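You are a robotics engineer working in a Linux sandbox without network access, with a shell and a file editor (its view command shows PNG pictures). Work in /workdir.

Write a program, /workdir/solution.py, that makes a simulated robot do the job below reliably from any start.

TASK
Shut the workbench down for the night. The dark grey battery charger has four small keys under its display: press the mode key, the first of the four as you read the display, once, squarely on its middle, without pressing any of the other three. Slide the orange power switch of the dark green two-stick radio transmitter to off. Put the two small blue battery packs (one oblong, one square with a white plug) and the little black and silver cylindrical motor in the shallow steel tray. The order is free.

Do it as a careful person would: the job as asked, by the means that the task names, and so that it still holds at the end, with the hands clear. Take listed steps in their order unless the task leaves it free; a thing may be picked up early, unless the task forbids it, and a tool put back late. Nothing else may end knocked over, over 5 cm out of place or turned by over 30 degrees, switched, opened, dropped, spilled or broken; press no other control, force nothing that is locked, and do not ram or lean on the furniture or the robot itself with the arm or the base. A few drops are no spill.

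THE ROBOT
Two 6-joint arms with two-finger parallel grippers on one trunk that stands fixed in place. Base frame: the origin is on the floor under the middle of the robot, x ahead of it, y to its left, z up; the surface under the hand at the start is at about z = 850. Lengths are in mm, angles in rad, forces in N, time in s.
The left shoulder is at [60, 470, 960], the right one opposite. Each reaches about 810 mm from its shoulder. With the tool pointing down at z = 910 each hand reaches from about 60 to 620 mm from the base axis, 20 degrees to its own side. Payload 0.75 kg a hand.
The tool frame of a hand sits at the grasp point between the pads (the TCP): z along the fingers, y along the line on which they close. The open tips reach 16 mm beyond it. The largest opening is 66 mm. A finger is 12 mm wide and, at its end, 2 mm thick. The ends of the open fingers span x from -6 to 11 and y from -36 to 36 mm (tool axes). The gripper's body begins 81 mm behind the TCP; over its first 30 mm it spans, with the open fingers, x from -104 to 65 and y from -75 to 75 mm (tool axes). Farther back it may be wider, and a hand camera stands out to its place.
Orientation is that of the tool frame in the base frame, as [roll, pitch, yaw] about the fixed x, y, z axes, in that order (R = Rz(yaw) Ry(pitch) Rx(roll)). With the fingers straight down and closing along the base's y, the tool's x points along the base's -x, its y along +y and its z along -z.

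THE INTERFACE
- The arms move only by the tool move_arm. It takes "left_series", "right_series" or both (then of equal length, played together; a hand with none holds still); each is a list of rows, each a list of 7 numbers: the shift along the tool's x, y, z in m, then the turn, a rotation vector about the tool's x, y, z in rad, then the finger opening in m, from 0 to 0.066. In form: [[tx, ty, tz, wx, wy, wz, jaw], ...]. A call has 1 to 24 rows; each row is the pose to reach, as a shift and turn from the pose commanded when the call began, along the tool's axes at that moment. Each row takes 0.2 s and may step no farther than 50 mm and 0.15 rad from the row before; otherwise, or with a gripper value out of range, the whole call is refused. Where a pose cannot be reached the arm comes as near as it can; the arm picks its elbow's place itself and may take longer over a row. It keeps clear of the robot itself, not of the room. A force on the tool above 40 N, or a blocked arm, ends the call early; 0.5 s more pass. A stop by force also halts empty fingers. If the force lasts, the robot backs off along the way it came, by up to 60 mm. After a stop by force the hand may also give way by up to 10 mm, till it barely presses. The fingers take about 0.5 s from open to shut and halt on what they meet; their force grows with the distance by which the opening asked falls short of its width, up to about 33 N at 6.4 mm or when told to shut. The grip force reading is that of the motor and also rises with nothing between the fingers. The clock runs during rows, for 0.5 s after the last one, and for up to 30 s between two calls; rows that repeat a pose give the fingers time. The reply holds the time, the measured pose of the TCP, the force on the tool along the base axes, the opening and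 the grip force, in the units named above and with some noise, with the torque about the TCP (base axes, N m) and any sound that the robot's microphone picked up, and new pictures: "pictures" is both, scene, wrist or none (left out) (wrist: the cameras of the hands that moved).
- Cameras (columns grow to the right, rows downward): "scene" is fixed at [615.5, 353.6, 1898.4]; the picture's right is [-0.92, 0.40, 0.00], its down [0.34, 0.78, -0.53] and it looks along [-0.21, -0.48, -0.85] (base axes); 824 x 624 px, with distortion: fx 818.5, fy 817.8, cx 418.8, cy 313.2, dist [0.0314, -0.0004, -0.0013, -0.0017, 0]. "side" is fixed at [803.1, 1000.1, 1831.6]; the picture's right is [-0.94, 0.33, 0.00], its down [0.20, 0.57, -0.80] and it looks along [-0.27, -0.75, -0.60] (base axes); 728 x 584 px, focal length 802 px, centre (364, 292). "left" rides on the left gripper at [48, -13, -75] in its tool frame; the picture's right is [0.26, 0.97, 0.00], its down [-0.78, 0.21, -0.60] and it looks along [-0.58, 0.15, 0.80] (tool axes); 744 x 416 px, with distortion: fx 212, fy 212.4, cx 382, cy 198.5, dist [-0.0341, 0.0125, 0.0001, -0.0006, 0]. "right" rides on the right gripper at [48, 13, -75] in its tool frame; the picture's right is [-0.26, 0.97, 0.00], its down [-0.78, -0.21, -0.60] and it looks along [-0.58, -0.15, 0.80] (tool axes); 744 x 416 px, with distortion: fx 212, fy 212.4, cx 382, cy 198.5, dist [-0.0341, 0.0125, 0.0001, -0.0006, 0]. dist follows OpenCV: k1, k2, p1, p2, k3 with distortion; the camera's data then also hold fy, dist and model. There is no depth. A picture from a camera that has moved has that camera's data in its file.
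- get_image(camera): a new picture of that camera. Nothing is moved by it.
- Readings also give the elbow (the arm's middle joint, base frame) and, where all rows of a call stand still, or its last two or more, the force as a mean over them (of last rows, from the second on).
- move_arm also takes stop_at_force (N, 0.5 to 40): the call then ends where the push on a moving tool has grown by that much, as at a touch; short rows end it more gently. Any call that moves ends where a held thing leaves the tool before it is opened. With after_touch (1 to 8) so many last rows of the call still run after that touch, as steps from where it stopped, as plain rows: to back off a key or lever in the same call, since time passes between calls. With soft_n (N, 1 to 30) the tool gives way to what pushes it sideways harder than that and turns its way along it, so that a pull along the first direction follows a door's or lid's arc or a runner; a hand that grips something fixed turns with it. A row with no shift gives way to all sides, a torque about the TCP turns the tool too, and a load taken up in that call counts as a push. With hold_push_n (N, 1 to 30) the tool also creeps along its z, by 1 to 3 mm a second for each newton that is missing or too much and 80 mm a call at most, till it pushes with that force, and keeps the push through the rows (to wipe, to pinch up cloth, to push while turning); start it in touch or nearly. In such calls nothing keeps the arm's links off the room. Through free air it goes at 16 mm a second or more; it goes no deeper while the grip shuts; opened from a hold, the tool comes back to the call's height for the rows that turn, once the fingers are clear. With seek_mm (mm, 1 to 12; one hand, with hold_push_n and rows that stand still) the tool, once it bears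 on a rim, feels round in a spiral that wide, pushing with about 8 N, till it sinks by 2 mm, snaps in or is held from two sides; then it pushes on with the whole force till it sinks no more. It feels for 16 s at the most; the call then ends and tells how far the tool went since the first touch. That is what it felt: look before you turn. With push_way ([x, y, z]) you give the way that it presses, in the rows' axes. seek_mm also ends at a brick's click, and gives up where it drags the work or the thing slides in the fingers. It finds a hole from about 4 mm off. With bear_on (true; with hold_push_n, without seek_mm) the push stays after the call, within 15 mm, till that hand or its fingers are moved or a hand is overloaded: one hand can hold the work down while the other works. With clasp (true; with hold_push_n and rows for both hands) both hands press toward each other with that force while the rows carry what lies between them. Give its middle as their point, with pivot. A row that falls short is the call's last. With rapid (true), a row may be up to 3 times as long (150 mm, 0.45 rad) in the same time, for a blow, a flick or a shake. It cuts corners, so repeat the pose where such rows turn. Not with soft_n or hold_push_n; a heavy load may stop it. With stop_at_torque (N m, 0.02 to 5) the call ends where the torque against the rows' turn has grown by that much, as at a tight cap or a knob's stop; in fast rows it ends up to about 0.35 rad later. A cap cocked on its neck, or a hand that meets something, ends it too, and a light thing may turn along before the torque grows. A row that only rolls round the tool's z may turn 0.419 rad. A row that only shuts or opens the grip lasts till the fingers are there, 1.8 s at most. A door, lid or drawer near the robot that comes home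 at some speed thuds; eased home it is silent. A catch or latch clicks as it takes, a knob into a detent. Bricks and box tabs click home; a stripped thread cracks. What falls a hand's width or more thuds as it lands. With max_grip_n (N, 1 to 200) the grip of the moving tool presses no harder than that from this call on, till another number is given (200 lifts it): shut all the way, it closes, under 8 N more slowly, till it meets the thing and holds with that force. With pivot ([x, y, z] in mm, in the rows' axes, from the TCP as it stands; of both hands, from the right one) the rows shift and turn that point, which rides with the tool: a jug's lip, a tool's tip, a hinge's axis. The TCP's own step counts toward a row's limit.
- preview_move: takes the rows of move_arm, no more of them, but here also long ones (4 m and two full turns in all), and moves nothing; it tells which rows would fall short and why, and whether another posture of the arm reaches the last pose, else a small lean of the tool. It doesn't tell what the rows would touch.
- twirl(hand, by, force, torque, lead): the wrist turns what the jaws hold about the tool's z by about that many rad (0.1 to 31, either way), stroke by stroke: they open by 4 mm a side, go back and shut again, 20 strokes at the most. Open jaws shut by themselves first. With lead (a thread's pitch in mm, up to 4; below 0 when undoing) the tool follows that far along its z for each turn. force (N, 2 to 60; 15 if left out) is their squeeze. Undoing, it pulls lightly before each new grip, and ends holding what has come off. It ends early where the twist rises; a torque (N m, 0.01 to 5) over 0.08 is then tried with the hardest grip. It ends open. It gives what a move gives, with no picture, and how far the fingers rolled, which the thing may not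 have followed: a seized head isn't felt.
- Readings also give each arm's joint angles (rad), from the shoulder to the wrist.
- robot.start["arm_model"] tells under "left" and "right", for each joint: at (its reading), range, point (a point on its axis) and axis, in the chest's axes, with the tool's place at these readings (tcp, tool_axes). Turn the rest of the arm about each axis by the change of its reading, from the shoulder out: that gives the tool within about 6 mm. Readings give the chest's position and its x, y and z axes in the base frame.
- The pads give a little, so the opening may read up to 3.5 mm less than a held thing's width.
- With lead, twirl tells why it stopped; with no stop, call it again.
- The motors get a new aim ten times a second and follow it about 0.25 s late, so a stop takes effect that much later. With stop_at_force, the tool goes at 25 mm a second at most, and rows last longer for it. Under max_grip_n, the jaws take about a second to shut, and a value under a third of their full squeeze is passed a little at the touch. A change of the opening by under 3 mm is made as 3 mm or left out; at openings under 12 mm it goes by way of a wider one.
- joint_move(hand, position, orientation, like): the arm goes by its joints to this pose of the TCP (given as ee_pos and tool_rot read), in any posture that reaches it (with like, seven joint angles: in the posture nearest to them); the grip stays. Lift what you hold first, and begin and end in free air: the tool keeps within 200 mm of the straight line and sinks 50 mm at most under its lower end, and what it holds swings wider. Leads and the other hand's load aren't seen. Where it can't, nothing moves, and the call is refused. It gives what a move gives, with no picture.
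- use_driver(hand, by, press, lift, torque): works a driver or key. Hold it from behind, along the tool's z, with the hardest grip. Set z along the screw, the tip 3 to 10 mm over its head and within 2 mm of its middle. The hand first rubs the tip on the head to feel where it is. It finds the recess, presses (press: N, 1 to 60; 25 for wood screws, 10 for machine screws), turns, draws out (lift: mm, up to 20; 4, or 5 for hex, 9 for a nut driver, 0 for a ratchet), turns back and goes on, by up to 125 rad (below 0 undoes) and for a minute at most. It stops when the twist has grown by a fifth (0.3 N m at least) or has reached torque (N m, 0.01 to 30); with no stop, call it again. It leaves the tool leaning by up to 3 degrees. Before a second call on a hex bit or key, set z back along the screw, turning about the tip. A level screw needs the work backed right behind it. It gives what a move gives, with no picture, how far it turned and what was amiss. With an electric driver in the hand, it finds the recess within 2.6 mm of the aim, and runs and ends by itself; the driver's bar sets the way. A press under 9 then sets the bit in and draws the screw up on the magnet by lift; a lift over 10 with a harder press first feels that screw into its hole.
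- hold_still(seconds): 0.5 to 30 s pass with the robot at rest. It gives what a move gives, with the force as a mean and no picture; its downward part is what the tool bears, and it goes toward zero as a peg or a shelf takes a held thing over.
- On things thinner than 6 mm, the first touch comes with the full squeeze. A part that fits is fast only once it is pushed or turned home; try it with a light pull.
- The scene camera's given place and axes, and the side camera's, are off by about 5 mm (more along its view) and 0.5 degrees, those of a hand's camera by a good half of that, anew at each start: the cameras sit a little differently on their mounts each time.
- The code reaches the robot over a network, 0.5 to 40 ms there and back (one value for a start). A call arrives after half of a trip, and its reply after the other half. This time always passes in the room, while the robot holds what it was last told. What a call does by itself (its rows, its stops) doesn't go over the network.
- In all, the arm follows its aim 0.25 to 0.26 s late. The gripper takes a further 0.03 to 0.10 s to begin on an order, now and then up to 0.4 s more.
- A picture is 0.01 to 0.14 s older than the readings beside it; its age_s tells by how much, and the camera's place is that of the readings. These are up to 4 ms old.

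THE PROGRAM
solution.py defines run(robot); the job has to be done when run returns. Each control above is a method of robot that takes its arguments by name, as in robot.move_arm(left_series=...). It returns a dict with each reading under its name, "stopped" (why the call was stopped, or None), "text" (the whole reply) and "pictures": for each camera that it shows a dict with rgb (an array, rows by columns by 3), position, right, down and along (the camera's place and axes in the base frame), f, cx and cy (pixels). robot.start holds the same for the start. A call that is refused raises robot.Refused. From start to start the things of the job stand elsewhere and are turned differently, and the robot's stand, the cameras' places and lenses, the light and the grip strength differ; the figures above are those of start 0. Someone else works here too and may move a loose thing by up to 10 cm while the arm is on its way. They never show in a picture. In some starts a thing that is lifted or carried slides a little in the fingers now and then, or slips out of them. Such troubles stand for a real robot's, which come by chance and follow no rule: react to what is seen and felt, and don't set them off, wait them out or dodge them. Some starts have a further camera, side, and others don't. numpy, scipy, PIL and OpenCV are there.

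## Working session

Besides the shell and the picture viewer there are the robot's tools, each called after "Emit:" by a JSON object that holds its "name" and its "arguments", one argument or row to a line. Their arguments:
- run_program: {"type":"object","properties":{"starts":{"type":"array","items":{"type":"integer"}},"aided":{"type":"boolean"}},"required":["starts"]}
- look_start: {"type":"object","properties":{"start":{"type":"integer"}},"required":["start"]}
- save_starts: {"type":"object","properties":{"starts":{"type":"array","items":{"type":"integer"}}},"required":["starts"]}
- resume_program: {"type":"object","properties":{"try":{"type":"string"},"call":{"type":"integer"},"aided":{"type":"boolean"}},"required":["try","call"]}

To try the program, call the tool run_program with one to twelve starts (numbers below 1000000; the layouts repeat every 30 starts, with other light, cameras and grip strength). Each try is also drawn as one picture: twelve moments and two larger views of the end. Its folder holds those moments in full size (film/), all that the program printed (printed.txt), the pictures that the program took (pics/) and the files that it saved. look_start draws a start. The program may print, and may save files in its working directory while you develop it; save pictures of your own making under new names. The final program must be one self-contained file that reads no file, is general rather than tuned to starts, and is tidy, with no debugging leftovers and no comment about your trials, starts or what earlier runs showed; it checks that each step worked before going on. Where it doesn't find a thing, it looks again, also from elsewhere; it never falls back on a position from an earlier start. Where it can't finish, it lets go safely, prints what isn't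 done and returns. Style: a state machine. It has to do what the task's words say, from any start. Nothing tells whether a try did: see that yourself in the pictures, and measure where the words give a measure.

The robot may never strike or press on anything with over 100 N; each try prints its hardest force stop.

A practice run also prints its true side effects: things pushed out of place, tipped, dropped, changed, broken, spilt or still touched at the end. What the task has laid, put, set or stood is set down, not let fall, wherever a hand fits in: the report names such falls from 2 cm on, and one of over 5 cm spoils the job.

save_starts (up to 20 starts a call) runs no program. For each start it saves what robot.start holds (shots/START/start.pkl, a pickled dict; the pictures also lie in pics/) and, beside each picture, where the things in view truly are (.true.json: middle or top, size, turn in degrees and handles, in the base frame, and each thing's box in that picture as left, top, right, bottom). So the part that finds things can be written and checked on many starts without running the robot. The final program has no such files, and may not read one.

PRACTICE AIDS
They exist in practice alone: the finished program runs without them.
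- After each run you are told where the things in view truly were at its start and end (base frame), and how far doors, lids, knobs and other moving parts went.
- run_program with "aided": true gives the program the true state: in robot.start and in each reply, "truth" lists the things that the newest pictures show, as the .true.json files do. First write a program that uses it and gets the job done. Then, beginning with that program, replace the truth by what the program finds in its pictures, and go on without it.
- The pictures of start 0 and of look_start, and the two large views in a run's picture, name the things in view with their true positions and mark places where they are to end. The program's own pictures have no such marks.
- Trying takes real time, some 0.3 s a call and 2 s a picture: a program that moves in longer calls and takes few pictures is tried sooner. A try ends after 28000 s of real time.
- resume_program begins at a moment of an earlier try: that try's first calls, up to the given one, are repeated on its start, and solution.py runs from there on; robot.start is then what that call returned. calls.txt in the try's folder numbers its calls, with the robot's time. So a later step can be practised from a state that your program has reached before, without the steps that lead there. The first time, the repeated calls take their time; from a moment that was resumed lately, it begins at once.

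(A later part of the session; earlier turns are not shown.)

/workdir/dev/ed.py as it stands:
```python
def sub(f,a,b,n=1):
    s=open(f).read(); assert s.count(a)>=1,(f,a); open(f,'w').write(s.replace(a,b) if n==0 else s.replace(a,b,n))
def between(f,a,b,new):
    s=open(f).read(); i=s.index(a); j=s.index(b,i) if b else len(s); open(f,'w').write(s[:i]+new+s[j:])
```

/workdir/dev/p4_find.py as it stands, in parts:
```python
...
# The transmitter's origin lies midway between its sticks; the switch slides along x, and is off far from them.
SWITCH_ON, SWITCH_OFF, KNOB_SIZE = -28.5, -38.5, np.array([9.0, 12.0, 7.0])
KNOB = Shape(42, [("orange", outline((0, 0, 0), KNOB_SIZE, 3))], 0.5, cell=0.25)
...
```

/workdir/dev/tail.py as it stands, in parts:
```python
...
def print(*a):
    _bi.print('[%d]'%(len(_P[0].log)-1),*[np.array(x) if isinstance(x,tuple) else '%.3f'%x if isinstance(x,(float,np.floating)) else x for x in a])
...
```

Emit:
{"name": "run_program", "arguments": {
  "starts": [7209,7211,7214,7215,7216,7217]
}}

```text
start 7209: the program ran to its end; ended at 327 s after 105 calls; force stops 0; side effects: none; picture: runs/080_start7209/film.png
truly, at the start (base frame, mm): charger mode key middle [758.0, -212.0, 883.0], slid to -0.0 (shut 0.0, open 1.0); radio power switch middle [406.0, 176.0, 892.0], slid to 10.0 (shut 0.0, open 10.0); flat battery pack middle [320.0, -51.0, 856.0], turned -176.0 degrees; steel parts tray top [420.0, -54.0, 852.0], turned -90.0 degrees; small battery pack middle [263.0, -54.0, 855.0], turned -57.0 degrees; brushless motor middle [465.0, -276.0, 858.0], turned -155.0 degrees; charger minus key middle [761.0, -230.0, 883.0], slid to -0.0 (shut 0.0, open 1.0); charger plus key middle [764.0, -248.0, 883.0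], slid to -0.0 (shut 0.0, open 1.0); charger start key middle [766.0, -266.0, 883.0], slid to -0.0 (shut 0.0, open 1.0); steering stick middle [434.0, 130.0, 913.0], turned to 0.0 degrees (shut 0.0, open 25.0); throttle stick middle [434.0, 222.0, 913.0], turned to -0.0 degrees (shut 0.0, open 25.0); radio transmitter middle [434.0, 176.0, 869.0], turned -90.0 degrees; steel parts tray middle [420.0, -54.0, 860.0], turned -90.0 degrees; front right wheel middle [581.0, -280.0, 966.0], turned to -0.0 degrees (shut 0.0, open 360.0); right steering knuckle middle [581.0, -291.0, 963.0], turned to 0.0 degrees (shut 0.0, open 28.0); steering tie rod middle [566.0, -333.0, 957.0], turned to -0.0 degrees (shut 0.0, open 30.0)
truly, at the end (base frame, mm): charger mode key middle [758.0, -212.0, 883.0], slid to -0.0 (shut 0.0, open 1.0); radio power switch middle [394.0, 176.0, 892.0], slid to -0.0 (shut 0.0, open 10.0); flat battery pack middle [418.0, -87.0, 858.0], turned -131.0 degrees; steel parts tray top [420.0, -54.0, 852.0], turned -90.0 degrees; small battery pack middle [414.0, -24.0, 857.0], turned -161.0 degrees; brushless motor middle [428.0, -54.0, 860.0], turned -79.0 degrees; charger minus key middle [761.0, -230.0, 883.0], slid to -0.0 (shut 0.0, open 1.0); charger plus key middle [764.0, -248.0, 883.0], slid to -0.0 (shut 0.0, open 1.0); charger start key middle [766.0, -266.0, 883.0], slid to -0.0 (shut 0.0, open 1.0); front left wheel middle [581.0, -382.0, 938.0], turned to -0.0 degrees (shut 0.0, open 360.0); steering tie rod middle [566.0, -333.0, 957.0], turned to -0.0 degrees (shut 0.0, open 30.0); steering servo arm middle [573.0, -334.0, 962.0], turned to 0.0 degrees (shut 0.0, open 30.0); charge lead socket middle [594.0, -484.0, 857.0], turned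 49.0 degrees
truly, parts that move: charger mode key slides from 0 (shut) to 1 (open) mm: -0 at the start, -0 to 1.2 on the way, -0 at the end; radio power switch slides from 0 (shut) to 10 (open) mm: 10 at the start, -0 to 10 on the way, -0 at the end; charger minus key slides from 0 (shut) to 1 (open) mm: -0 at the start, -0 to -0 on the way, -0 at the end; charger plus key slides from 0 (shut) to 1 (open) mm: -0 at the start, -0 to -0 on the way, -0 at the end; charger start key slides from 0 (shut) to 1 (open) mm: -0 at the start, -0 to -0 on the way, -0 at the end; steering stick turns from 0 (shut) to 25 (open) degrees: 0 at the start, 0 to 0.1 on the way, 0.1 at the end; throttle stick turns from 0 (shut) to 25 (open) degrees: -0 at the start, -0.1 to -0 on the way, -0.1 at the end; front right wheel turns from 0 (shut) to 360 (open) degrees: -0 at the start, -0 to -0 on the way, -0 at the end
The workbench is shut down.

start 7211: the program ran to its end; ended at 324 s after 104 calls; force stops 0; side effects: none; picture: runs/080_start7211/film.png
truly, at the start (base frame, mm): charger mode key middle [759.0, -262.0, 883.0], slid to -0.0 (shut 0.0, open 1.0); radio power switch middle [344.0, 180.0, 892.0], slid to 10.0 (shut 0.0, open 10.0); flat battery pack middle [314.0, -160.0, 856.0], turned -123.0 degrees; steel parts tray top [358.0, -50.0, 852.0], turned -90.0 degrees; small battery pack middle [265.0, 1.0, 855.0], turned 81.0 degrees; brushless motor middle [286.0, -270.0, 858.0], turned -30.0 degrees; charger minus key middle [761.0, -280.0, 883.0], slid to -0.0 (shut 0.0, open 1.0); charger plus key middle [764.0, -298.0, 883.0], slid to -0.0 (shut 0.0, open 1.0); charger start key middle [766.0, -315.0, 883.0], slid to -0.0 (shut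 0.0, open 1.0); steering stick middle [372.0, 134.0, 913.0], turned to 0.0 degrees (shut 0.0, open 25.0); throttle stick middle [372.0, 226.0, 913.0], turned to -0.0 degrees (shut 0.0, open 25.0); radio transmitter middle [372.0, 180.0, 869.0], turned -90.0 degrees; steel parts tray middle [358.0, -50.0, 860.0], turned -90.0 degrees; cleaning brush middle [518.0, 250.0, 867.0], turned -10.0 degrees
truly, at the end (base frame, mm): charger mode key middle [759.0, -262.0, 883.0], slid to -0.0 (shut 0.0, open 1.0); radio power switch middle [331.0, 180.0, 892.0], slid to -0.0 (shut 0.0, open 10.0); flat battery pack middle [357.0, -79.0, 858.0], turned -92.0 degrees; steel parts tray top [358.0, -50.0, 852.0], turned -90.0 degrees; small battery pack middle [352.0, -19.0, 857.0], turned -174.0 degrees; brushless motor middle [375.0, -50.0, 860.0], turned 88.0 degrees; charger minus key middle [761.0, -280.0, 883.0], slid to -0.0 (shut 0.0, open 1.0); charger plus key middle [764.0, -298.0, 883.0], slid to -0.0 (shut 0.0, open 1.0); charger start key middle [766.0, -315.0, 883.0], slid to -0.0 (shut 0.0, open 1.0); front left wheel middle [581.0, -432.0, 938.0], turned to -0.0 degrees (shut 0.0, open 360.0); steering tie rod middle [566.0, -382.0, 957.0], turned to -0.0 degrees (shut 0.0, open 30.0); charge lead socket middle [594.0, -534.0, 857.0], turned 49.0 degrees; motor lead middle [593.0, -487.0, 856.0], turned -90.0 degrees; throttle stick middle [369.0, 226.0, 913.0], turned to -0.0 degrees (shut 0.0, open 25.0)
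truly, parts that move: charger mode key slides from 0 (shut) to 1 (open) mm: -0 at the start, -0 to 1.2 on the way, -0 at the end; radio power switch slides from 0 (shut) to 10 (open) mm: 10 at the start, -0 to 10 on the way, -0 at the end; charger minus key slides from 0 (shut) to 1 (open) mm: -0 at the start, -0 to -0 on the way, -0 at the end; charger plus key slides from 0 (shut) to 1 (open) mm: -0 at the start, -0 to -0 on the way, -0 at the end; charger start key slides from 0 (shut) to 1 (open) mm: -0 at the start, -0 to -0 on the way, -0 at the end; steering stick turns from 0 (shut) to 25 (open) degrees: 0 at the start, 0 to 0 on the way, 0 at the end; throttle stick turns from 0 (shut) to 25 (open) degrees: -0 at the start, -0 to -0 on the way, -0 at the end; front left wheel turns from 0 (shut) to 360 (open) degrees: -0 at the start, -0 to -0 on the way, -0 at the end
The workbench is shut down.

start 7214: the program ran to its end; ended at 338 s after 117 calls; force stops 0; side effects: none; picture: runs/080_start7214/film.png
truly, at the start (base frame, mm): charger mode key middle [759.0, -312.0, 883.0], slid to -0.0 (shut 0.0, open 1.0); radio power switch middle [458.0, 130.0, 892.0], slid to 10.0 (shut 0.0, open 10.0); flat battery pack middle [385.0, -127.0, 856.0], turned -120.0 degrees; steel parts tray top [472.0, -100.0, 852.0], turned -90.0 degrees; small battery pack middle [296.0, -30.0, 855.0], turned 14.0 degrees; brushless motor middle [337.0, -220.0, 858.0], turned 84.0 degrees; charger minus key middle [761.0, -330.0, 883.0], slid to -0.0 (shut 0.0, open 1.0); charger plus key middle [764.0, -348.0, 883.0], slid to -0.0 (shut 0.0, open 1.0); throttle stick middle [486.0, 176.0, 913.0], turned to -0.0 degrees (shut 0.0, open 25.0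); pickup body shell middle [689.0, 355.0, 888.0], turned -90.0 degrees; radio transmitter middle [486.0, 130.0, 869.0], turned -90.0 degrees; cleaning brush middle [632.0, 200.0, 867.0], turned -10.0 degrees; front left wheel middle [581.0, -482.0, 938.0], turned to -0.0 degrees (shut 0.0, open 360.0); steering stick middle [486.0, 84.0, 913.0], turned to 0.0 degrees (shut 0.0, open 25.0)
truly, at the end (base frame, mm): charger mode key middle [759.0, -312.0, 883.0], slid to -0.0 (shut 0.0, open 1.0); radio power switch middle [447.0, 130.0, 892.0], slid to -0.0 (shut 0.0, open 10.0); flat battery pack middle [469.0, -134.0, 858.0], turned -140.0 degrees; steel parts tray top [472.0, -100.0, 852.0], turned -90.0 degrees; small battery pack middle [468.0, -71.0, 857.0], turned 13.0 degrees; brushless motor middle [488.0, -100.0, 860.0], turned 99.0 degrees; charger minus key middle [761.0, -330.0, 883.0], slid to -0.0 (shut 0.0, open 1.0); charger plus key middle [764.0, -348.0, 883.0], slid to -0.0 (shut 0.0, open 1.0); front left wheel middle [581.0, -482.0, 938.0], turned to -0.0 degrees (shut 0.0, open 360.0); front right wheel middle [581.0, -380.0, 966.0], turned to -0.0 degrees (shut 0.0, open 360.0); charge lead socket middle [594.0, -584.0, 857.0], turned 49.0 degrees; motor lead middle [593.0, -537.0, 856.0], turned -90.0 degrees
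truly, parts that move: charger mode key slides from 0 (shut) to 1 (open) mm: -0 at the start, -0 to 1.2 on the way, -0 at the end; radio power switch slides from 0 (shut) to 10 (open) mm: 10 at the start, -0 to 10 on the way, -0 at the end; charger minus key slides from 0 (shut) to 1 (open) mm: -0 at the start, -0 to -0 on the way, -0 at the end; charger plus key slides from 0 (shut) to 1 (open) mm: -0 at the start, -0 to -0 on the way, -0 at the end; throttle stick turns from 0 (shut) to 25 (open) degrees: -0 at the start, -0 to -0 on the way, 0 at the end; front left wheel turns from 0 (shut) to 360 (open) degrees: -0 at the start, -0 to -0 on the way, -0 at the end; steering stick turns from 0 (shut) to 25 (open) degrees: 0 at the start, 0 to 0 on the way, -0 at the end; front right wheel turns from 0 (shut) to 360 (open) degrees: -0 at the start, -0 to -0 on the way, -0 at the end
square pack: it is no longer where it was
The workbench is shut down.

start 7215: the program ran to its end; ended at 333 s after 103 calls; force stops 0; side effects: none; picture: runs/080_start7215/film.png
truly, at the start (base frame, mm): charger mode key middle [759.0, -262.0, 883.0], slid to -0.0 (shut 0.0, open 1.0); radio power switch middle [406.0, 118.0, 892.0], slid to 10.0 (shut 0.0, open 10.0); flat battery pack middle [254.0, -261.0, 856.0], turned 40.0 degrees; steel parts tray top [420.0, -112.0, 852.0], turned -90.0 degrees; small battery pack middle [248.0, 26.0, 855.0], turned -92.0 degrees; brushless motor middle [338.0, -247.0, 858.0], turned -44.0 degrees; charger minus key middle [761.0, -280.0, 883.0], slid to -0.0 (shut 0.0, open 1.0); charger plus key middle [764.0, -298.0, 883.0], slid to -0.0 (shut 0.0, open 1.0); charger start key middle [766.0, -315.0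, 883.0], slid to -0.0 (shut 0.0, open 1.0); throttle stick middle [434.0, 164.0, 913.0], turned to -0.0 degrees (shut 0.0, open 25.0); pickup body shell middle [689.0, 405.0, 888.0], turned -90.0 degrees; cleaning brush middle [580.0, 188.0, 867.0], turned -10.0 degrees; radio transmitter middle [434.0, 118.0, 869.0], turned -90.0 degrees; steering stick middle [434.0, 72.0, 913.0], turned to 0.0 degrees (shut 0.0, open 25.0)
truly, at the end (base frame, mm): charger mode key middle [759.0, -262.0, 883.0], slid to -0.0 (shut 0.0, open 1.0); radio power switch middle [393.0, 119.0, 892.0], slid to -0.0 (shut 0.0, open 10.0); flat battery pack middle [411.0, -138.0, 858.0], turned 40.0 degrees; steel parts tray top [420.0, -112.0, 852.0], turned -90.0 degrees; small battery pack middle [414.0, -82.0, 857.0], turned -167.0 degrees; brushless motor middle [431.0, -113.0, 860.0], turned -45.0 degrees; charger minus key middle [761.0, -280.0, 883.0], slid to -0.0 (shut 0.0, open 1.0); charger plus key middle [764.0, -298.0, 883.0], slid to -0.0 (shut 0.0, open 1.0); charger start key middle [766.0, -315.0, 883.0], slid to -0.0 (shut 0.0, open 1.0); front left wheel middle [581.0, -432.0, 938.0], turned to -0.0 degrees (shut 0.0, open 360.0); charge lead socket middle [594.0, -534.0, 857.0], turned 49.0 degrees; motor lead middle [593.0, -487.0, 856.0], turned -90.0 degrees; front right wheel middle [581.0, -330.0, 966.0], turned to -0.0 degrees (shut 0.0, open 360.0)
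truly, parts that move: charger mode key slides from 0 (shut) to 1 (open) mm: -0 at the start, -0 to 1.2 on the way, -0 at the end; radio power switch slides from 0 (shut) to 10 (open) mm: 10 at the start, -0 to 10 on the way, -0 at the end; charger minus key slides from 0 (shut) to 1 (open) mm: -0 at the start, -0 to -0 on the way, -0 at the end; charger plus key slides from 0 (shut) to 1 (open) mm: -0 at the start, -0 to -0 on the way, -0 at the end; charger start key slides from 0 (shut) to 1 (open) mm: -0 at the start, -0 to -0 on the way, -0 at the end; throttle stick turns from 0 (shut) to 25 (open) degrees: -0 at the start, -0 to -0 on the way, 0 at the end; steering stick turns from 0 (shut) to 25 (open) degrees: 0 at the start, 0 to 0 on the way, -0 at the end; front left wheel turns from 0 (shut) to 360 (open) degrees: -0 at the start, -0 to -0 on the way, -0 at the end
The workbench is shut down.

start 7216: the program ran to its end; ended at 368 s after 129 calls; force stops 0; side effects: none; picture: runs/080_start7216/film.png
truly, at the start (base frame, mm): charger mode key middle [759.0, -312.0, 883.0], slid to -0.0 (shut 0.0, open 1.0); radio power switch middle [492.0, 130.0, 892.0], slid to 10.0 (shut 0.0, open 10.0); flat battery pack middle [256.0, -107.0, 856.0], turned 130.0 degrees; steel parts tray top [506.0, -100.0, 852.0], turned -90.0 degrees; small battery pack middle [356.0, 2.0, 855.0], turned 172.0 degrees; brushless motor middle [338.0, -267.0, 858.0], turned -104.0 degrees; charger minus key middle [761.0, -330.0, 883.0], slid to -0.0 (shut 0.0, open 1.0); charger plus key middle [764.0, -348.0, 883.0], slid to -0.0 (shut 0.0, open 1.0); charger start key middle [766.0, -365.0, 883.0], slid to -0.0 (shut 0.0, open 1.0); steering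 stick middle [520.0, 84.0, 913.0], turned to 0.0 degrees (shut 0.0, open 25.0); throttle stick middle [520.0, 176.0, 913.0], turned to -0.0 degrees (shut 0.0, open 25.0); radio transmitter middle [520.0, 130.0, 869.0], turned -90.0 degrees; steel parts tray middle [506.0, -100.0, 860.0], turned -90.0 degrees; front left wheel middle [581.0, -482.0, 938.0], turned to -0.0 degrees (shut 0.0, open 360.0)
truly, at the end (base frame, mm): charger mode key middle [759.0, -312.0, 883.0], slid to -0.0 (shut 0.0, open 1.0); radio power switch middle [479.0, 130.0, 892.0], slid to -0.0 (shut 0.0, open 10.0); flat battery pack middle [495.0, -129.0, 858.0], turned 84.0 degrees; steel parts tray top [506.0, -100.0, 852.0], turned -90.0 degrees; small battery pack middle [501.0, -64.0, 857.0], turned -157.0 degrees; brushless motor middle [517.0, -92.0, 860.0], turned -58.0 degrees; charger minus key middle [761.0, -330.0, 883.0], slid to -0.0 (shut 0.0, open 1.0); charger plus key middle [764.0, -348.0, 883.0], slid to -0.0 (shut 0.0, open 1.0); charger start key middle [766.0, -365.0, 883.0], slid to -0.0 (shut 0.0, open 1.0); front left wheel middle [581.0, -482.0, 938.0], turned to -0.0 degrees (shut 0.0, open 360.0); front right wheel middle [581.0, -380.0, 966.0], turned to -0.0 degrees (shut 0.0, open 360.0); charge lead socket middle [594.0, -584.0, 857.0], turned 49.0 degrees; motor lead middle [593.0, -537.0, 856.0], turned -90.0 degrees
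truly, parts that move: charger mode key slides from 0 (shut) to 1 (open) mm: -0 at the start, -0 to 1.2 on the way, -0 at the end; radio power switch slides from 0 (shut) to 10 (open) mm: 10 at the start, -0 to 10 on the way, -0 at the end; charger minus key slides from 0 (shut) to 1 (open) mm: -0 at the start, -0 to -0 on the way, -0 at the end; charger plus key slides from 0 (shut) to 1 (open) mm: -0 at the start, -0 to -0 on the way, -0 at the end; charger start key slides from 0 (shut) to 1 (open) mm: -0 at the start, -0 to -0 on the way, -0 at the end; steering stick turns from 0 (shut) to 25 (open) degrees: 0 at the start, 0 to 0 on the way, 0 at the end; throttle stick turns from 0 (shut) to 25 (open) degrees: -0 at the start, -0 to -0 on the way, -0 at the end; front left wheel turns from 0 (shut) to 360 (open) degrees: -0 at the start, -0 to -0 on the way, -0 at the end
square pack: stopped in row 7 (right hand): the held thing left the tool; the commanded pose is now the measured one
The workbench is shut down.

start 7217: the program ran to its end; ended at 366 s after 115 calls; force stops 0; side effects: none; picture: runs/080_start7217/film.png
truly, at the start (base frame, mm): charger mode key middle [759.0, -262.0, 883.0], slid to -0.0 (shut 0.0, open 1.0); radio power switch middle [452.0, 180.0, 892.0], slid to 10.0 (shut 0.0, open 10.0); flat battery pack middle [370.0, -147.0, 856.0], turned 7.0 degrees; steel parts tray top [466.0, -50.0, 852.0], turned -90.0 degrees; small battery pack middle [330.0, 60.0, 855.0], turned 156.0 degrees; brushless motor middle [413.0, -220.0, 858.0], turned 92.0 degrees; charger minus key middle [761.0, -280.0, 883.0], slid to -0.0 (shut 0.0, open 1.0); charger plus key middle [764.0, -298.0, 883.0], slid to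 -0.0 (shut 0.0, open 1.0); charger start key middle [766.0, -315.0, 883.0], slid to -0.0 (shut 0.0, open 1.0); steering stick middle [480.0, 134.0, 913.0], turned to 0.0 degrees (shut 0.0, open 25.0); throttle stick middle [480.0, 226.0, 913.0], turned to -0.0 degrees (shut 0.0, open 25.0); radio transmitter middle [480.0, 180.0, 869.0], turned -90.0 degrees; steel parts tray middle [466.0, -50.0, 860.0], turned -90.0 degrees; front left wheel middle [581.0, -432.0, 938.0], turned to -0.0 degrees (shut 0.0, open 360.0)
truly, at the end (base frame, mm): charger mode key middle [759.0, -262.0, 883.0], slid to -0.0 (shut 0.0, open 1.0); radio power switch middle [439.0, 180.0, 892.0], slid to -0.0 (shut 0.0, open 10.0); flat battery pack middle [464.0, -80.0, 858.0], turned -97.0 degrees; steel parts tray top [466.0, -50.0, 852.0], turned -90.0 degrees; small battery pack middle [461.0, -15.0, 857.0], turned -154.0 degrees; brushless motor middle [474.0, -44.0, 860.0], turned 122.0 degrees; charger minus key middle [761.0, -280.0, 883.0], slid to -0.0 (shut 0.0, open 1.0); charger plus key middle [764.0, -298.0, 883.0], slid to -0.0 (shut 0.0, open 1.0); charger start key middle [766.0, -315.0, 883.0], slid to -0.0 (shut 0.0, open 1.0); front left wheel middle [581.0, -432.0, 938.0], turned to -0.0 degrees (shut 0.0, open 360.0); steering tie rod middle [566.0, -382.0, 957.0], turned to -0.0 degrees (shut 0.0, open 30.0); charge lead socket middle [594.0, -534.0, 857.0], turned 49.0 degrees; motor lead middle [593.0, -487.0, 856.0], turned -90.0 degrees; front right wheel middle [581.0, -330.0, 966.0], turned to -0.0 degrees (shut 0.0, open 360.0)
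truly, parts that move: charger mode key slides from 0 (shut) to 1 (open) mm: -0 at the start, -0 to 1.2 on the way, -0 at the end; radio power switch slides from 0 (shut) to 10 (open) mm: 10 at the start, -0 to 10 on the way, -0 at the end; charger minus key slides from 0 (shut) to 1 (open) mm: -0 at the start, -0 to -0 on the way, -0 at the end; charger plus key slides from 0 (shut) to 1 (open) mm: -0 at the start, -0 to -0 on the way, -0 at the end; charger start key slides from 0 (shut) to 1 (open) mm: -0 at the start, -0 to -0 on the way, -0 at the end; steering stick turns from 0 (shut) to 25 (open) degrees: 0 at the start, 0 to 0 on the way, 0 at the end; throttle stick turns from 0 (shut) to 25 (open) degrees: -0 at the start, -0 to -0 on the way, -0 at the end; front left wheel turns from 0 (shut) to 360 (open) degrees: -0 at the start, -0 to -0 on the way, -0 at the end
oblong pack: it is no longer where it was
The workbench is shut down.
```

```bash
cd /workdir/dev; python - <<'E'
from ed import *
sub('p4_find.py','SWITCH_ON, SWITCH_OFF, KNOB_SIZE = -28.5, -38.5, np.array([9.0, 12.0, 7.0])','SWITCH_OFF, KNOB_SIZE = -38.5, np.array([9.0, 12.0, 7.0])')
E
cat p[1-6]_*.py > ../solution.py; grep -c SWITCH_ON ../solution.py; python -c "
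import runpy; m=runpy.run_path('/workdir/solution.py'); print(m['SWITCH_OFF'], m['run'])"; md5sum ../solution.py; cp ../solution.py old/final.py
```

```text
0
-38.5 <function run at 0x7f3161a1a5c0>
0c699b6ddfbf28645ccbf4d6fea3d89a  ../solution.py
```

Emit:
{"name": "run_program", "arguments": {
  "starts": [9019,9021,9022,9025,9026,9027]
}}

```text
start 9019: the program ran to its end; ended at 330 s after 106 calls; force stops 0; side effects: none; picture: runs/081_start9019/film.png
truly, at the start (base frame, mm): charger mode key middle [758.0, -362.0, 883.0], slid to -0.0 (shut 0.0, open 1.0); radio power switch middle [406.0, 116.0, 892.0], slid to 10.0 (shut 0.0, open 10.0); flat battery pack middle [310.0, -54.0, 856.0], turned -15.0 degrees; steel parts tray top [420.0, -114.0, 852.0], turned -90.0 degrees; small battery pack middle [276.0, 1.0, 855.0], turned 169.0 degrees; brushless motor middle [503.0, -187.0, 858.0], turned 11.0 degrees; charger minus key middle [761.0, -380.0, 883.0], slid to -0.0 (shut 0.0, open 1.0); charger plus key middle [764.0, -398.0, 883.0], slid to -0.0 (shut 0.0, open 1.0); charger start key middle [766.0, -416.0, 883.0], slid to -0.0 (shut 0.0, open 1.0); steering stick middle [434.0, 70.0, 913.0], turned to 0.0 degrees (shut 0.0, open 25.0); throttle stick middle [434.0, 162.0, 913.0], turned to -0.0 degrees (shut 0.0, open 25.0); radio transmitter middle [434.0, 116.0, 869.0], turned -90.0 degrees; steel parts tray middle [420.0, -114.0, 860.0], turned -90.0 degrees; cleaning brush middle [580.0, 186.0, 867.0], turned -10.0 degrees; front left wheel middle [581.0, -532.0, 938.0], turned to -0.0 degrees (shut 0.0, open 360.0)
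truly, at the end (base frame, mm): charger mode key middle [758.0, -362.0, 883.0], slid to -0.0 (shut 0.0, open 1.0); radio power switch middle [393.0, 116.0, 892.0], slid to -0.0 (shut 0.0, open 10.0); flat battery pack middle [428.0, -82.0, 858.0], turned -90.0 degrees; steel parts tray top [420.0, -114.0, 852.0], turned -90.0 degrees; small battery pack middle [416.0, -143.0, 857.0], turned 169.0 degrees; brushless motor middle [439.0, -113.0, 860.0], turned 103.0 degrees; charger minus key middle [761.0, -380.0, 883.0], slid to -0.0 (shut 0.0, open 1.0); charger plus key middle [764.0, -398.0, 883.0], slid to -0.0 (shut 0.0, open 1.0); charger start key middle [766.0, -416.0, 883.0], slid to -0.0 (shut 0.0, open 1.0); front left wheel middle [581.0, -532.0, 938.0], turned to -0.0 degrees (shut 0.0, open 360.0); front right wheel middle [581.0, -430.0, 966.0], turned to -0.0 degrees (shut 0.0, open 360.0); charge lead socket middle [594.0, -634.0, 857.0], turned 49.0 degrees; motor lead middle [592.0, -587.0, 856.0], turned -90.0 degrees
truly, parts that move: charger mode key slides from 0 (shut) to 1 (open) mm: -0 at the start, -0 to 1.2 on the way, -0 at the end; radio power switch slides from 0 (shut) to 10 (open) mm: 10 at the start, -0 to 10 on the way, -0 at the end; charger minus key slides from 0 (shut) to 1 (open) mm: -0 at the start, -0 to -0 on the way, -0 at the end; charger plus key slides from 0 (shut) to 1 (open) mm: -0 at the start, -0 to -0 on the way, -0 at the end; charger start key slides from 0 (shut) to 1 (open) mm: -0 at the start, -0 to -0 on the way, -0 at the end; steering stick turns from 0 (shut) to 25 (open) degrees: 0 at the start, 0 to 0.1 on the way, 0 at the end; throttle stick turns from 0 (shut) to 25 (open) degrees: -0 at the start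, -0.1 to -0 on the way, -0.1 at the end; front left wheel turns from 0 (shut) to 360 (open) degrees: -0 at the start, -0 to -0 on the way, -0 at the end
The workbench is shut down.

start 9021: the program ran to its end; ended at 420 s after 136 calls; force stops 0; side effects: none; picture: runs/081_start9021/film.png
truly, at the start (base frame, mm): charger mode key middle [759.0, -212.0, 883.0], slid to -0.0 (shut 0.0, open 1.0); radio power switch middle [498.0, 230.0, 892.0], slid to 10.0 (shut 0.0, open 10.0); flat battery pack middle [363.0, 24.0, 856.0], turned 5.0 degrees; steel parts tray top [512.0, 0.0, 852.0], turned -90.0 degrees; small battery pack middle [433.0, 54.0, 855.0], turned 123.0 degrees; brushless motor middle [488.0, -192.0, 858.0], turned 122.0 degrees; charger minus key middle [761.0, -230.0, 883.0], slid to -0.0 (shut 0.0, open 1.0); charger plus key middle [764.0, -248.0, 883.0], slid to -0.0 (shut 0.0, open 1.0); charger start key middle [766.0, -265.0, 883.0], slid to -0.0 (shut 0.0, open 1.0); steering stick middle [526.0, 184.0, 913.0], turned to 0.0 degrees (shut 0.0, open 25.0); radio transmitter middle [526.0, 230.0, 869.0], turned -90.0 degrees; steel parts tray middle [512.0, 0.0, 860.0], turned -90.0 degrees; throttle stick middle [526.0, 276.0, 913.0], turned to -0.0 degrees (shut 0.0, open 25.0); front left wheel middle [581.0, -382.0, 938.0], turned to -0.0 degrees (shut 0.0, open 360.0); charge lead socket middle [594.0, -484.0, 857.0], turned 49.0 degrees
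truly, at the end (base frame, mm): charger mode key middle [759.0, -212.0, 883.0], slid to -0.0 (shut 0.0, open 1.0); radio power switch middle [485.0, 230.0, 892.0], slid to -0.0 (shut 0.0, open 10.0); flat battery pack middle [528.0, -25.0, 858.0], turned -23.0 degrees; steel parts tray top [512.0, 0.0, 852.0], turned -90.0 degrees; small battery pack middle [518.0, 25.0, 857.0], turned 153.0 degrees; brushless motor middle [497.0, -10.0, 860.0], turned 121.0 degrees; charger minus key middle [761.0, -230.0, 883.0], slid to -0.0 (shut 0.0, open 1.0); charger plus key middle [764.0, -248.0, 883.0], slid to -0.0 (shut 0.0, open 1.0); charger start key middle [766.0, -265.0, 883.0], slid to -0.0 (shut 0.0, open 1.0); front left wheel middle [581.0, -382.0, 938.0], turned to -0.0 degrees (shut 0.0, open 360.0); steering tie rod middle [566.0, -332.0, 957.0], turned to -0.0 degrees (shut 0.0, open 30.0); charge lead socket middle [594.0, -484.0, 857.0], turned 49.0 degrees
truly, parts that move: charger mode key slides from 0 (shut) to 1 (open) mm: -0 at the start, -0 to 1.2 on the way, -0 at the end; radio power switch slides from 0 (shut) to 10 (open) mm: 10 at the start, -0 to 10 on the way, -0 at the end; charger minus key slides from 0 (shut) to 1 (open) mm: -0 at the start, -0 to -0 on the way, -0 at the end; charger plus key slides from 0 (shut) to 1 (open) mm: -0 at the start, -0 to -0 on the way, -0 at the end; charger start key slides from 0 (shut) to 1 (open) mm: -0 at the start, -0 to -0 on the way, -0 at the end; steering stick turns from 0 (shut) to 25 (open) degrees: 0 at the start, 0 to 0.1 on the way, 0.1 at the end; throttle stick turns from 0 (shut) to 25 (open) degrees: -0 at the start, -0 to -0 on the way, -0 at the end; front left wheel turns from 0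 (shut) to 360 (open) degrees: -0 at the start, -0 to -0 on the way, -0 at the end
oblong pack: it is no longer where it was
The workbench is shut down.

start 9022: the program ran to its end; ended at 344 s after 115 calls; force stops 0; side effects: none; picture: runs/081_start9022/film.png
truly, at the start (base frame, mm): charger mode key middle [759.0, -212.0, 883.0], slid to -0.0 (shut 0.0, open 1.0); radio power switch middle [406.0, 100.0, 892.0], slid to 10.0 (shut 0.0, open 10.0); flat battery pack middle [248.0, -242.0, 856.0], turned 14.0 degrees; steel parts tray top [420.0, -130.0, 852.0], turned -90.0 degrees; small battery pack middle [299.0, -116.0, 855.0], turned 99.0 degrees; brushless motor middle [323.0, -216.0, 858.0], turned 120.0 degrees; charger minus key middle [761.0, -230.0, 883.0], slid to -0.0 (shut 0.0, open 1.0); charger plus key middle [764.0, -248.0, 883.0], slid to -0.0 (shut 0.0, open 1.0); charger start key middle [766.0, -265.0, 883.0], slid to -0.0 (shut 0.0, open 1.0); steering stick middle [434.0, 54.0, 913.0], turned to 0.0 degrees (shut 0.0, open 25.0); throttle stick middle [434.0, 146.0, 913.0], turned to -0.0 degrees (shut 0.0, open 25.0); radio transmitter middle [434.0, 100.0, 869.0], turned -90.0 degrees; steel parts tray middle [420.0, -130.0, 860.0], turned -90.0 degrees; front right wheel middle [581.0, -280.0, 966.0], turned to -0.0 degrees (shut 0.0, open 360.0); right steering knuckle middle [581.0, -290.0, 963.0], turned to 0.0 degrees (shut 0.0, open 28.0); steering tie rod middle [566.0, -332.0, 957.0], turned to -0.0 degrees (shut 0.0, open 30.0)
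truly, at the end (base frame, mm): charger mode key middle [759.0, -212.0, 883.0], slid to -0.0 (shut 0.0, open 1.0); radio power switch middle [394.0, 100.0, 892.0], slid to -0.0 (shut 0.0, open 10.0); flat battery pack middle [413.0, -162.0, 858.0], turned 90.0 degrees; steel parts tray top [420.0, -130.0, 852.0], turned -90.0 degrees; small battery pack middle [427.0, -99.0, 857.0], turned 161.0 degrees; brushless motor middle [407.0, -125.0, 860.0], turned 120.0 degrees; charger minus key middle [761.0, -230.0, 883.0], slid to -0.0 (shut 0.0, open 1.0); charger plus key middle [764.0, -248.0, 883.0], slid to -0.0 (shut 0.0, open 1.0); charger start key middle [766.0, -265.0, 883.0], slid to -0.0 (shut 0.0, open 1.0); front left wheel middle [581.0, -382.0, 938.0], turned to -0.0 degrees (shut 0.0, open 360.0); left steering knuckle middle [581.0, -372.0, 941.0], turned to 0.0 degrees (shut 0.0, open 28.0); steering tie rod middle [566.0, -332.0, 957.0], turned to -0.0 degrees (shut 0.0, open 30.0); charge lead socket middle [594.0, -484.0, 857.0], turned 49.0 degrees
truly, parts that move: charger mode key slides from 0 (shut) to 1 (open) mm: -0 at the start, -0 to 1.2 on the way, -0 at the end; radio power switch slides from 0 (shut) to 10 (open) mm: 10 at the start, -0 to 10 on the way, -0 at the end; charger minus key slides from 0 (shut) to 1 (open) mm: -0 at the start, -0 to -0 on the way, -0 at the end; charger plus key slides from 0 (shut) to 1 (open) mm: -0 at the start, -0 to -0 on the way, -0 at the end; charger start key slides from 0 (shut) to 1 (open) mm: -0 at the start, -0 to -0 on the way, -0 at the end; steering stick turns from 0 (shut) to 25 (open) degrees: 0 at the start, 0 to 0 on the way, 0 at the end; throttle stick turns from 0 (shut) to 25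 (open) degrees: -0 at the start, -0 to -0 on the way, -0 at the end; front right wheel turns from 0 (shut) to 360 (open) degrees: -0 at the start, -0 to -0 on the way, -0 at the end
oblong pack: it is no longer where it was
The workbench is shut down.

start 9025: the program ran to its end; ended at 396 s after 133 calls; force stops 0; side effects: none; picture: runs/081_start9025/film.png
truly, at the start (base frame, mm): charger mode key middle [758.0, -212.0, 883.0], slid to -0.0 (shut 0.0, open 1.0); radio power switch middle [406.0, 287.0, 892.0], slid to 10.0 (shut 0.0, open 10.0); flat battery pack middle [264.0, 76.0, 856.0], turned 46.0 degrees; steel parts tray top [420.0, 57.0, 852.0], turned -90.0 degrees; small battery pack middle [300.0, 200.0, 855.0], turned -150.0 degrees; brushless motor middle [518.0, -55.0, 858.0], turned 137.0 degrees; charger minus key middle [761.0, -230.0, 883.0], slid to -0.0 (shut 0.0, open 1.0); charger plus key middle [764.0, -248.0, 883.0], slid to -0.0 (shut 0.0, open 1.0); charger start key middle [766.0, -266.0, 883.0], slid to -0.0 (shut 0.0, open 1.0); steering stick middle [434.0, 241.0, 913.0], turned to 0.0 degrees (shut 0.0, open 25.0); throttle stick middle [434.0, 333.0, 913.0], turned to -0.0 degrees (shut 0.0, open 25.0); radio transmitter middle [434.0, 287.0, 869.0], turned -90.0 degrees; steel parts tray middle [420.0, 57.0, 860.0], turned -90.0 degrees; charge lead socket middle [594.0, -484.0, 857.0], turned 49.0 degrees; front left wheel middle [581.0, -382.0, 938.0], turned to -0.0 degrees (shut 0.0, open 360.0); bald tyre middle [550.0, -900.0, 861.0]
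truly, at the end (base frame, mm): charger mode key middle [758.0, -212.0, 883.0], slid to -0.0 (shut 0.0, open 1.0); radio power switch middle [392.0, 287.0, 892.0], slid to -0.0 (shut 0.0, open 10.0); flat battery pack middle [419.0, 85.0, 858.0], turned 90.0 degrees; steel parts tray top [420.0, 57.0, 852.0], turned -90.0 degrees; small battery pack middle [417.0, 23.0, 857.0], turned 166.0 degrees; brushless motor middle [439.0, 51.0, 860.0], turned 110.0 degrees; charger minus key middle [761.0, -230.0, 883.0], slid to -0.0 (shut 0.0, open 1.0); charger plus key middle [764.0, -248.0, 883.0], slid to -0.0 (shut 0.0, open 1.0); charger start key middle [766.0, -266.0, 883.0], slid to -0.0 (shut 0.0, open 1.0); throttle stick middle [430.0, 333.0, 913.0], turned to -0.0 degrees (shut 0.0, open 25.0); front left wheel middle [581.0, -382.0, 938.0], turned to -0.0 degrees (shut 0.0, open 360.0); radio transmitter middle [430.0, 287.0, 869.0], turned -90.0 degrees; steering tie rod middle [566.0, -333.0, 957.0], turned to -0.0 degrees (shut 0.0, open 30.0); charge lead socket middle [594.0, -484.0, 857.0], turned 49.0 degrees
truly, parts that move: charger mode key slides from 0 (shut) to 1 (open) mm: -0 at the start, -0 to 1.2 on the way, -0 at the end; radio power switch slides from 0 (shut) to 10 (open) mm: 10 at the start, -0 to 10 on the way, -0 at the end; charger minus key slides from 0 (shut) to 1 (open) mm: -0 at the start, -0 to -0 on the way, -0 at the end; charger plus key slides from 0 (shut) to 1 (open) mm: -0 at the start, -0 to -0 on the way, -0 at the end; charger start key slides from 0 (shut) to 1 (open) mm: -0 at the start, -0 to -0 on the way, -0 at the end; steering stick turns from 0 (shut) to 25 (open) degrees: 0 at the start, 0 to 0 on the way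, 0 at the end; throttle stick turns from 0 (shut) to 25 (open) degrees: -0 at the start, -0 to -0 on the way, -0 at the end; front left wheel turns from 0 (shut) to 360 (open) degrees: -0 at the start, -0 to -0 on the way, -0 at the end
square pack: it is no longer where it was
The workbench is shut down.

start 9026: the program ran to its end; ended at 323 s after 105 calls; force stops 0; side effects: none; picture: runs/081_start9026/film.png
truly, at the start (base frame, mm): charger mode key middle [758.0, -212.0, 883.0], slid to -0.0 (shut 0.0, open 1.0); radio power switch middle [406.0, 64.0, 892.0], slid to 10.0 (shut 0.0, open 10.0); flat battery pack middle [307.0, -297.0, 856.0], turned 126.0 degrees; steel parts tray top [420.0, -166.0, 852.0], turned -90.0 degrees; small battery pack middle [269.0, -97.0, 855.0], turned -82.0 degrees; brushless motor middle [275.0, -380.0, 858.0], turned -141.0 degrees; charger minus key middle [761.0, -230.0, 883.0], slid to -0.0 (shut 0.0, open 1.0); charger plus key middle [764.0, -248.0, 883.0], slid to -0.0 (shut 0.0, open 1.0); charger start key middle [766.0, -266.0, 883.0], slid to -0.0 (shut 0.0, open 1.0); steering tie rod middle [566.0, -333.0, 957.0], turned to -0.0 degrees (shut 0.0, open 30.0); front right wheel middle [581.0, -280.0, 966.0], turned to -0.0 degrees (shut 0.0, open 360.0); steel parts tray middle [420.0, -166.0, 860.0], turned -90.0 degrees; front left wheel middle [581.0, -382.0, 938.0], turned to -0.0 degrees (shut 0.0, open 360.0); cream pack balance plug middle [656.0, -276.0, 988.0], turned -35.0 degrees; battery strap middle [675.0, -268.0, 1003.0], turned to 180.0 degrees (shut 0.0, open 180.0); crawler chassis middle [663.0, -331.0, 967.0], turned -90.0 degrees
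truly, at the end (base frame, mm): charger mode key middle [758.0, -212.0, 883.0], slid to -0.0 (shut 0.0, open 1.0); radio power switch middle [392.0, 65.0, 892.0], slid to -0.0 (shut 0.0, open 10.0); flat battery pack middle [411.0, -140.0, 858.0], turned 141.0 degrees; steel parts tray top [420.0, -166.0, 852.0], turned -90.0 degrees; small battery pack middle [416.0, -195.0, 857.0], turned -5.0 degrees; brushless motor middle [432.0, -170.0, 860.0], turned -141.0 degrees; charger minus key middle [761.0, -230.0, 883.0], slid to -0.0 (shut 0.0, open 1.0); charger plus key middle [764.0, -248.0, 883.0], slid to -0.0 (shut 0.0, open 1.0); charger start key middle [766.0, -266.0, 883.0], slid to -0.0 (shut 0.0, open 1.0); front left wheel middle [581.0, -382.0, 938.0], turned to -0.0 degrees (shut 0.0, open 360.0); charge lead socket middle [594.0, -484.0, 857.0], turned 49.0 degrees
truly, parts that move: charger mode key slides from 0 (shut) to 1 (open) mm: -0 at the start, -0 to 1.2 on the way, -0 at the end; radio power switch slides from 0 (shut) to 10 (open) mm: 10 at the start, -0 to 10 on the way, -0 at the end; charger minus key slides from 0 (shut) to 1 (open) mm: -0 at the start, -0 to -0 on the way, -0 at the end; charger plus key slides from 0 (shut) to 1 (open) mm: -0 at the start, -0 to -0 on the way, -0 at the end; charger start key slides from 0 (shut) to 1 (open) mm: -0 at the start, -0 to -0 on the way, -0 at the end; steering tie rod turns from 0 (shut) to 30 (open) degrees: -0 at the start, -0 to -0 on the way, -0 at the end; front right wheel turns from 0 (shut) to 360 (open) degrees: -0 at the start, -0 to -0 on the way, -0 at the end; front left wheel turns from 0 (shut) to 360 (open) degrees: -0 at the start, -0 to -0 on the way, -0 at the end
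The workbench is shut down.

start 9027: the program ran to its end; ended at 342 s after 112 calls; force stops 0; side effects: none; picture: runs/081_start9027/film.png
truly, at the start (base frame, mm): charger mode key middle [759.0, -312.0, 883.0], slid to -0.0 (shut 0.0, open 1.0); radio power switch middle [406.0, 182.0, 892.0], slid to 10.0 (shut 0.0, open 10.0); flat battery pack middle [290.0, -219.0, 856.0], turned -25.0 degrees; steel parts tray top [420.0, -48.0, 852.0], turned -90.0 degrees; small battery pack middle [280.0, 6.0, 855.0], turned 165.0 degrees; brushless motor middle [348.0, -117.0, 858.0], turned -148.0 degrees; charger minus key middle [761.0, -330.0, 883.0], slid to -0.0 (shut 0.0, open 1.0); charger plus key middle [764.0, -348.0, 883.0], slid to -0.0 (shut 0.0, open 1.0); charger start key middle [766.0, -365.0, 883.0], slid to -0.0 (shut 0.0, open 1.0); steering stick middle [434.0, 136.0, 913.0], turned to 0.0 degrees (shut 0.0, open 25.0); throttle stick middle [434.0, 228.0, 913.0], turned to -0.0 degrees (shut 0.0, open 25.0); radio transmitter middle [434.0, 182.0, 869.0], turned -90.0 degrees; steel parts tray middle [420.0, -48.0, 860.0], turned -90.0 degrees; cleaning brush middle [580.0, 252.0, 867.0], turned -10.0 degrees; front left wheel middle [581.0, -482.0, 938.0], turned to -0.0 degrees (shut 0.0, open 360.0)
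truly, at the end (base frame, mm): charger mode key middle [759.0, -312.0, 883.0], slid to -0.0 (shut 0.0, open 1.0); radio power switch middle [394.0, 183.0, 892.0], slid to -0.0 (shut 0.0, open 10.0); flat battery pack middle [423.0, -74.0, 858.0], turned -40.0 degrees; steel parts tray top [420.0, -48.0, 852.0], turned -90.0 degrees; small battery pack middle [414.0, -18.0, 857.0], turned -165.0 degrees; brushless motor middle [438.0, -40.0, 860.0], turned -149.0 degrees; charger minus key middle [761.0, -330.0, 883.0], slid to -0.0 (shut 0.0, open 1.0); charger plus key middle [764.0, -348.0, 883.0], slid to -0.0 (shut 0.0, open 1.0); charger start key middle [766.0, -365.0, 883.0], slid to -0.0 (shut 0.0, open 1.0); front left wheel middle [581.0, -482.0, 938.0], turned to -0.0 degrees (shut 0.0, open 360.0); front right wheel middle [581.0, -380.0, 966.0], turned to -0.0 degrees (shut 0.0, open 360.0); charge lead socket middle [594.0, -584.0, 857.0], turned 49.0 degrees; motor lead middle [593.0, -537.0, 856.0], turned -90.0 degrees
truly, parts that move: charger mode key slides from 0 (shut) to 1 (open) mm: -0 at the start, -0 to 1.2 on the way, -0 at the end; radio power switch slides from 0 (shut) to 10 (open) mm: 10 at the start, -0 to 10 on the way, -0 at the end; charger minus key slides from 0 (shut) to 1 (open) mm: -0 at the start, -0 to -0 on the way, -0 at the end; charger plus key slides from 0 (shut) to 1 (open) mm: -0 at the start, -0 to -0 on the way, -0 at the end; charger start key slides from 0 (shut) to 1 (open) mm: -0 at the start, -0 to -0 on the way, -0 at the end; steering stick turns from 0 (shut) to 25 (open) degrees: 0 at the start, 0 to 0 on the way, -0 at the end; throttle stick turns from 0 (shut) to 25 (open) degrees: -0 at the start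, -0 to -0 on the way, 0 at the end; front left wheel turns from 0 (shut) to 360 (open) degrees: -0 at the start, -0 to -0 on the way, -0 at the end
The workbench is shut down.
```

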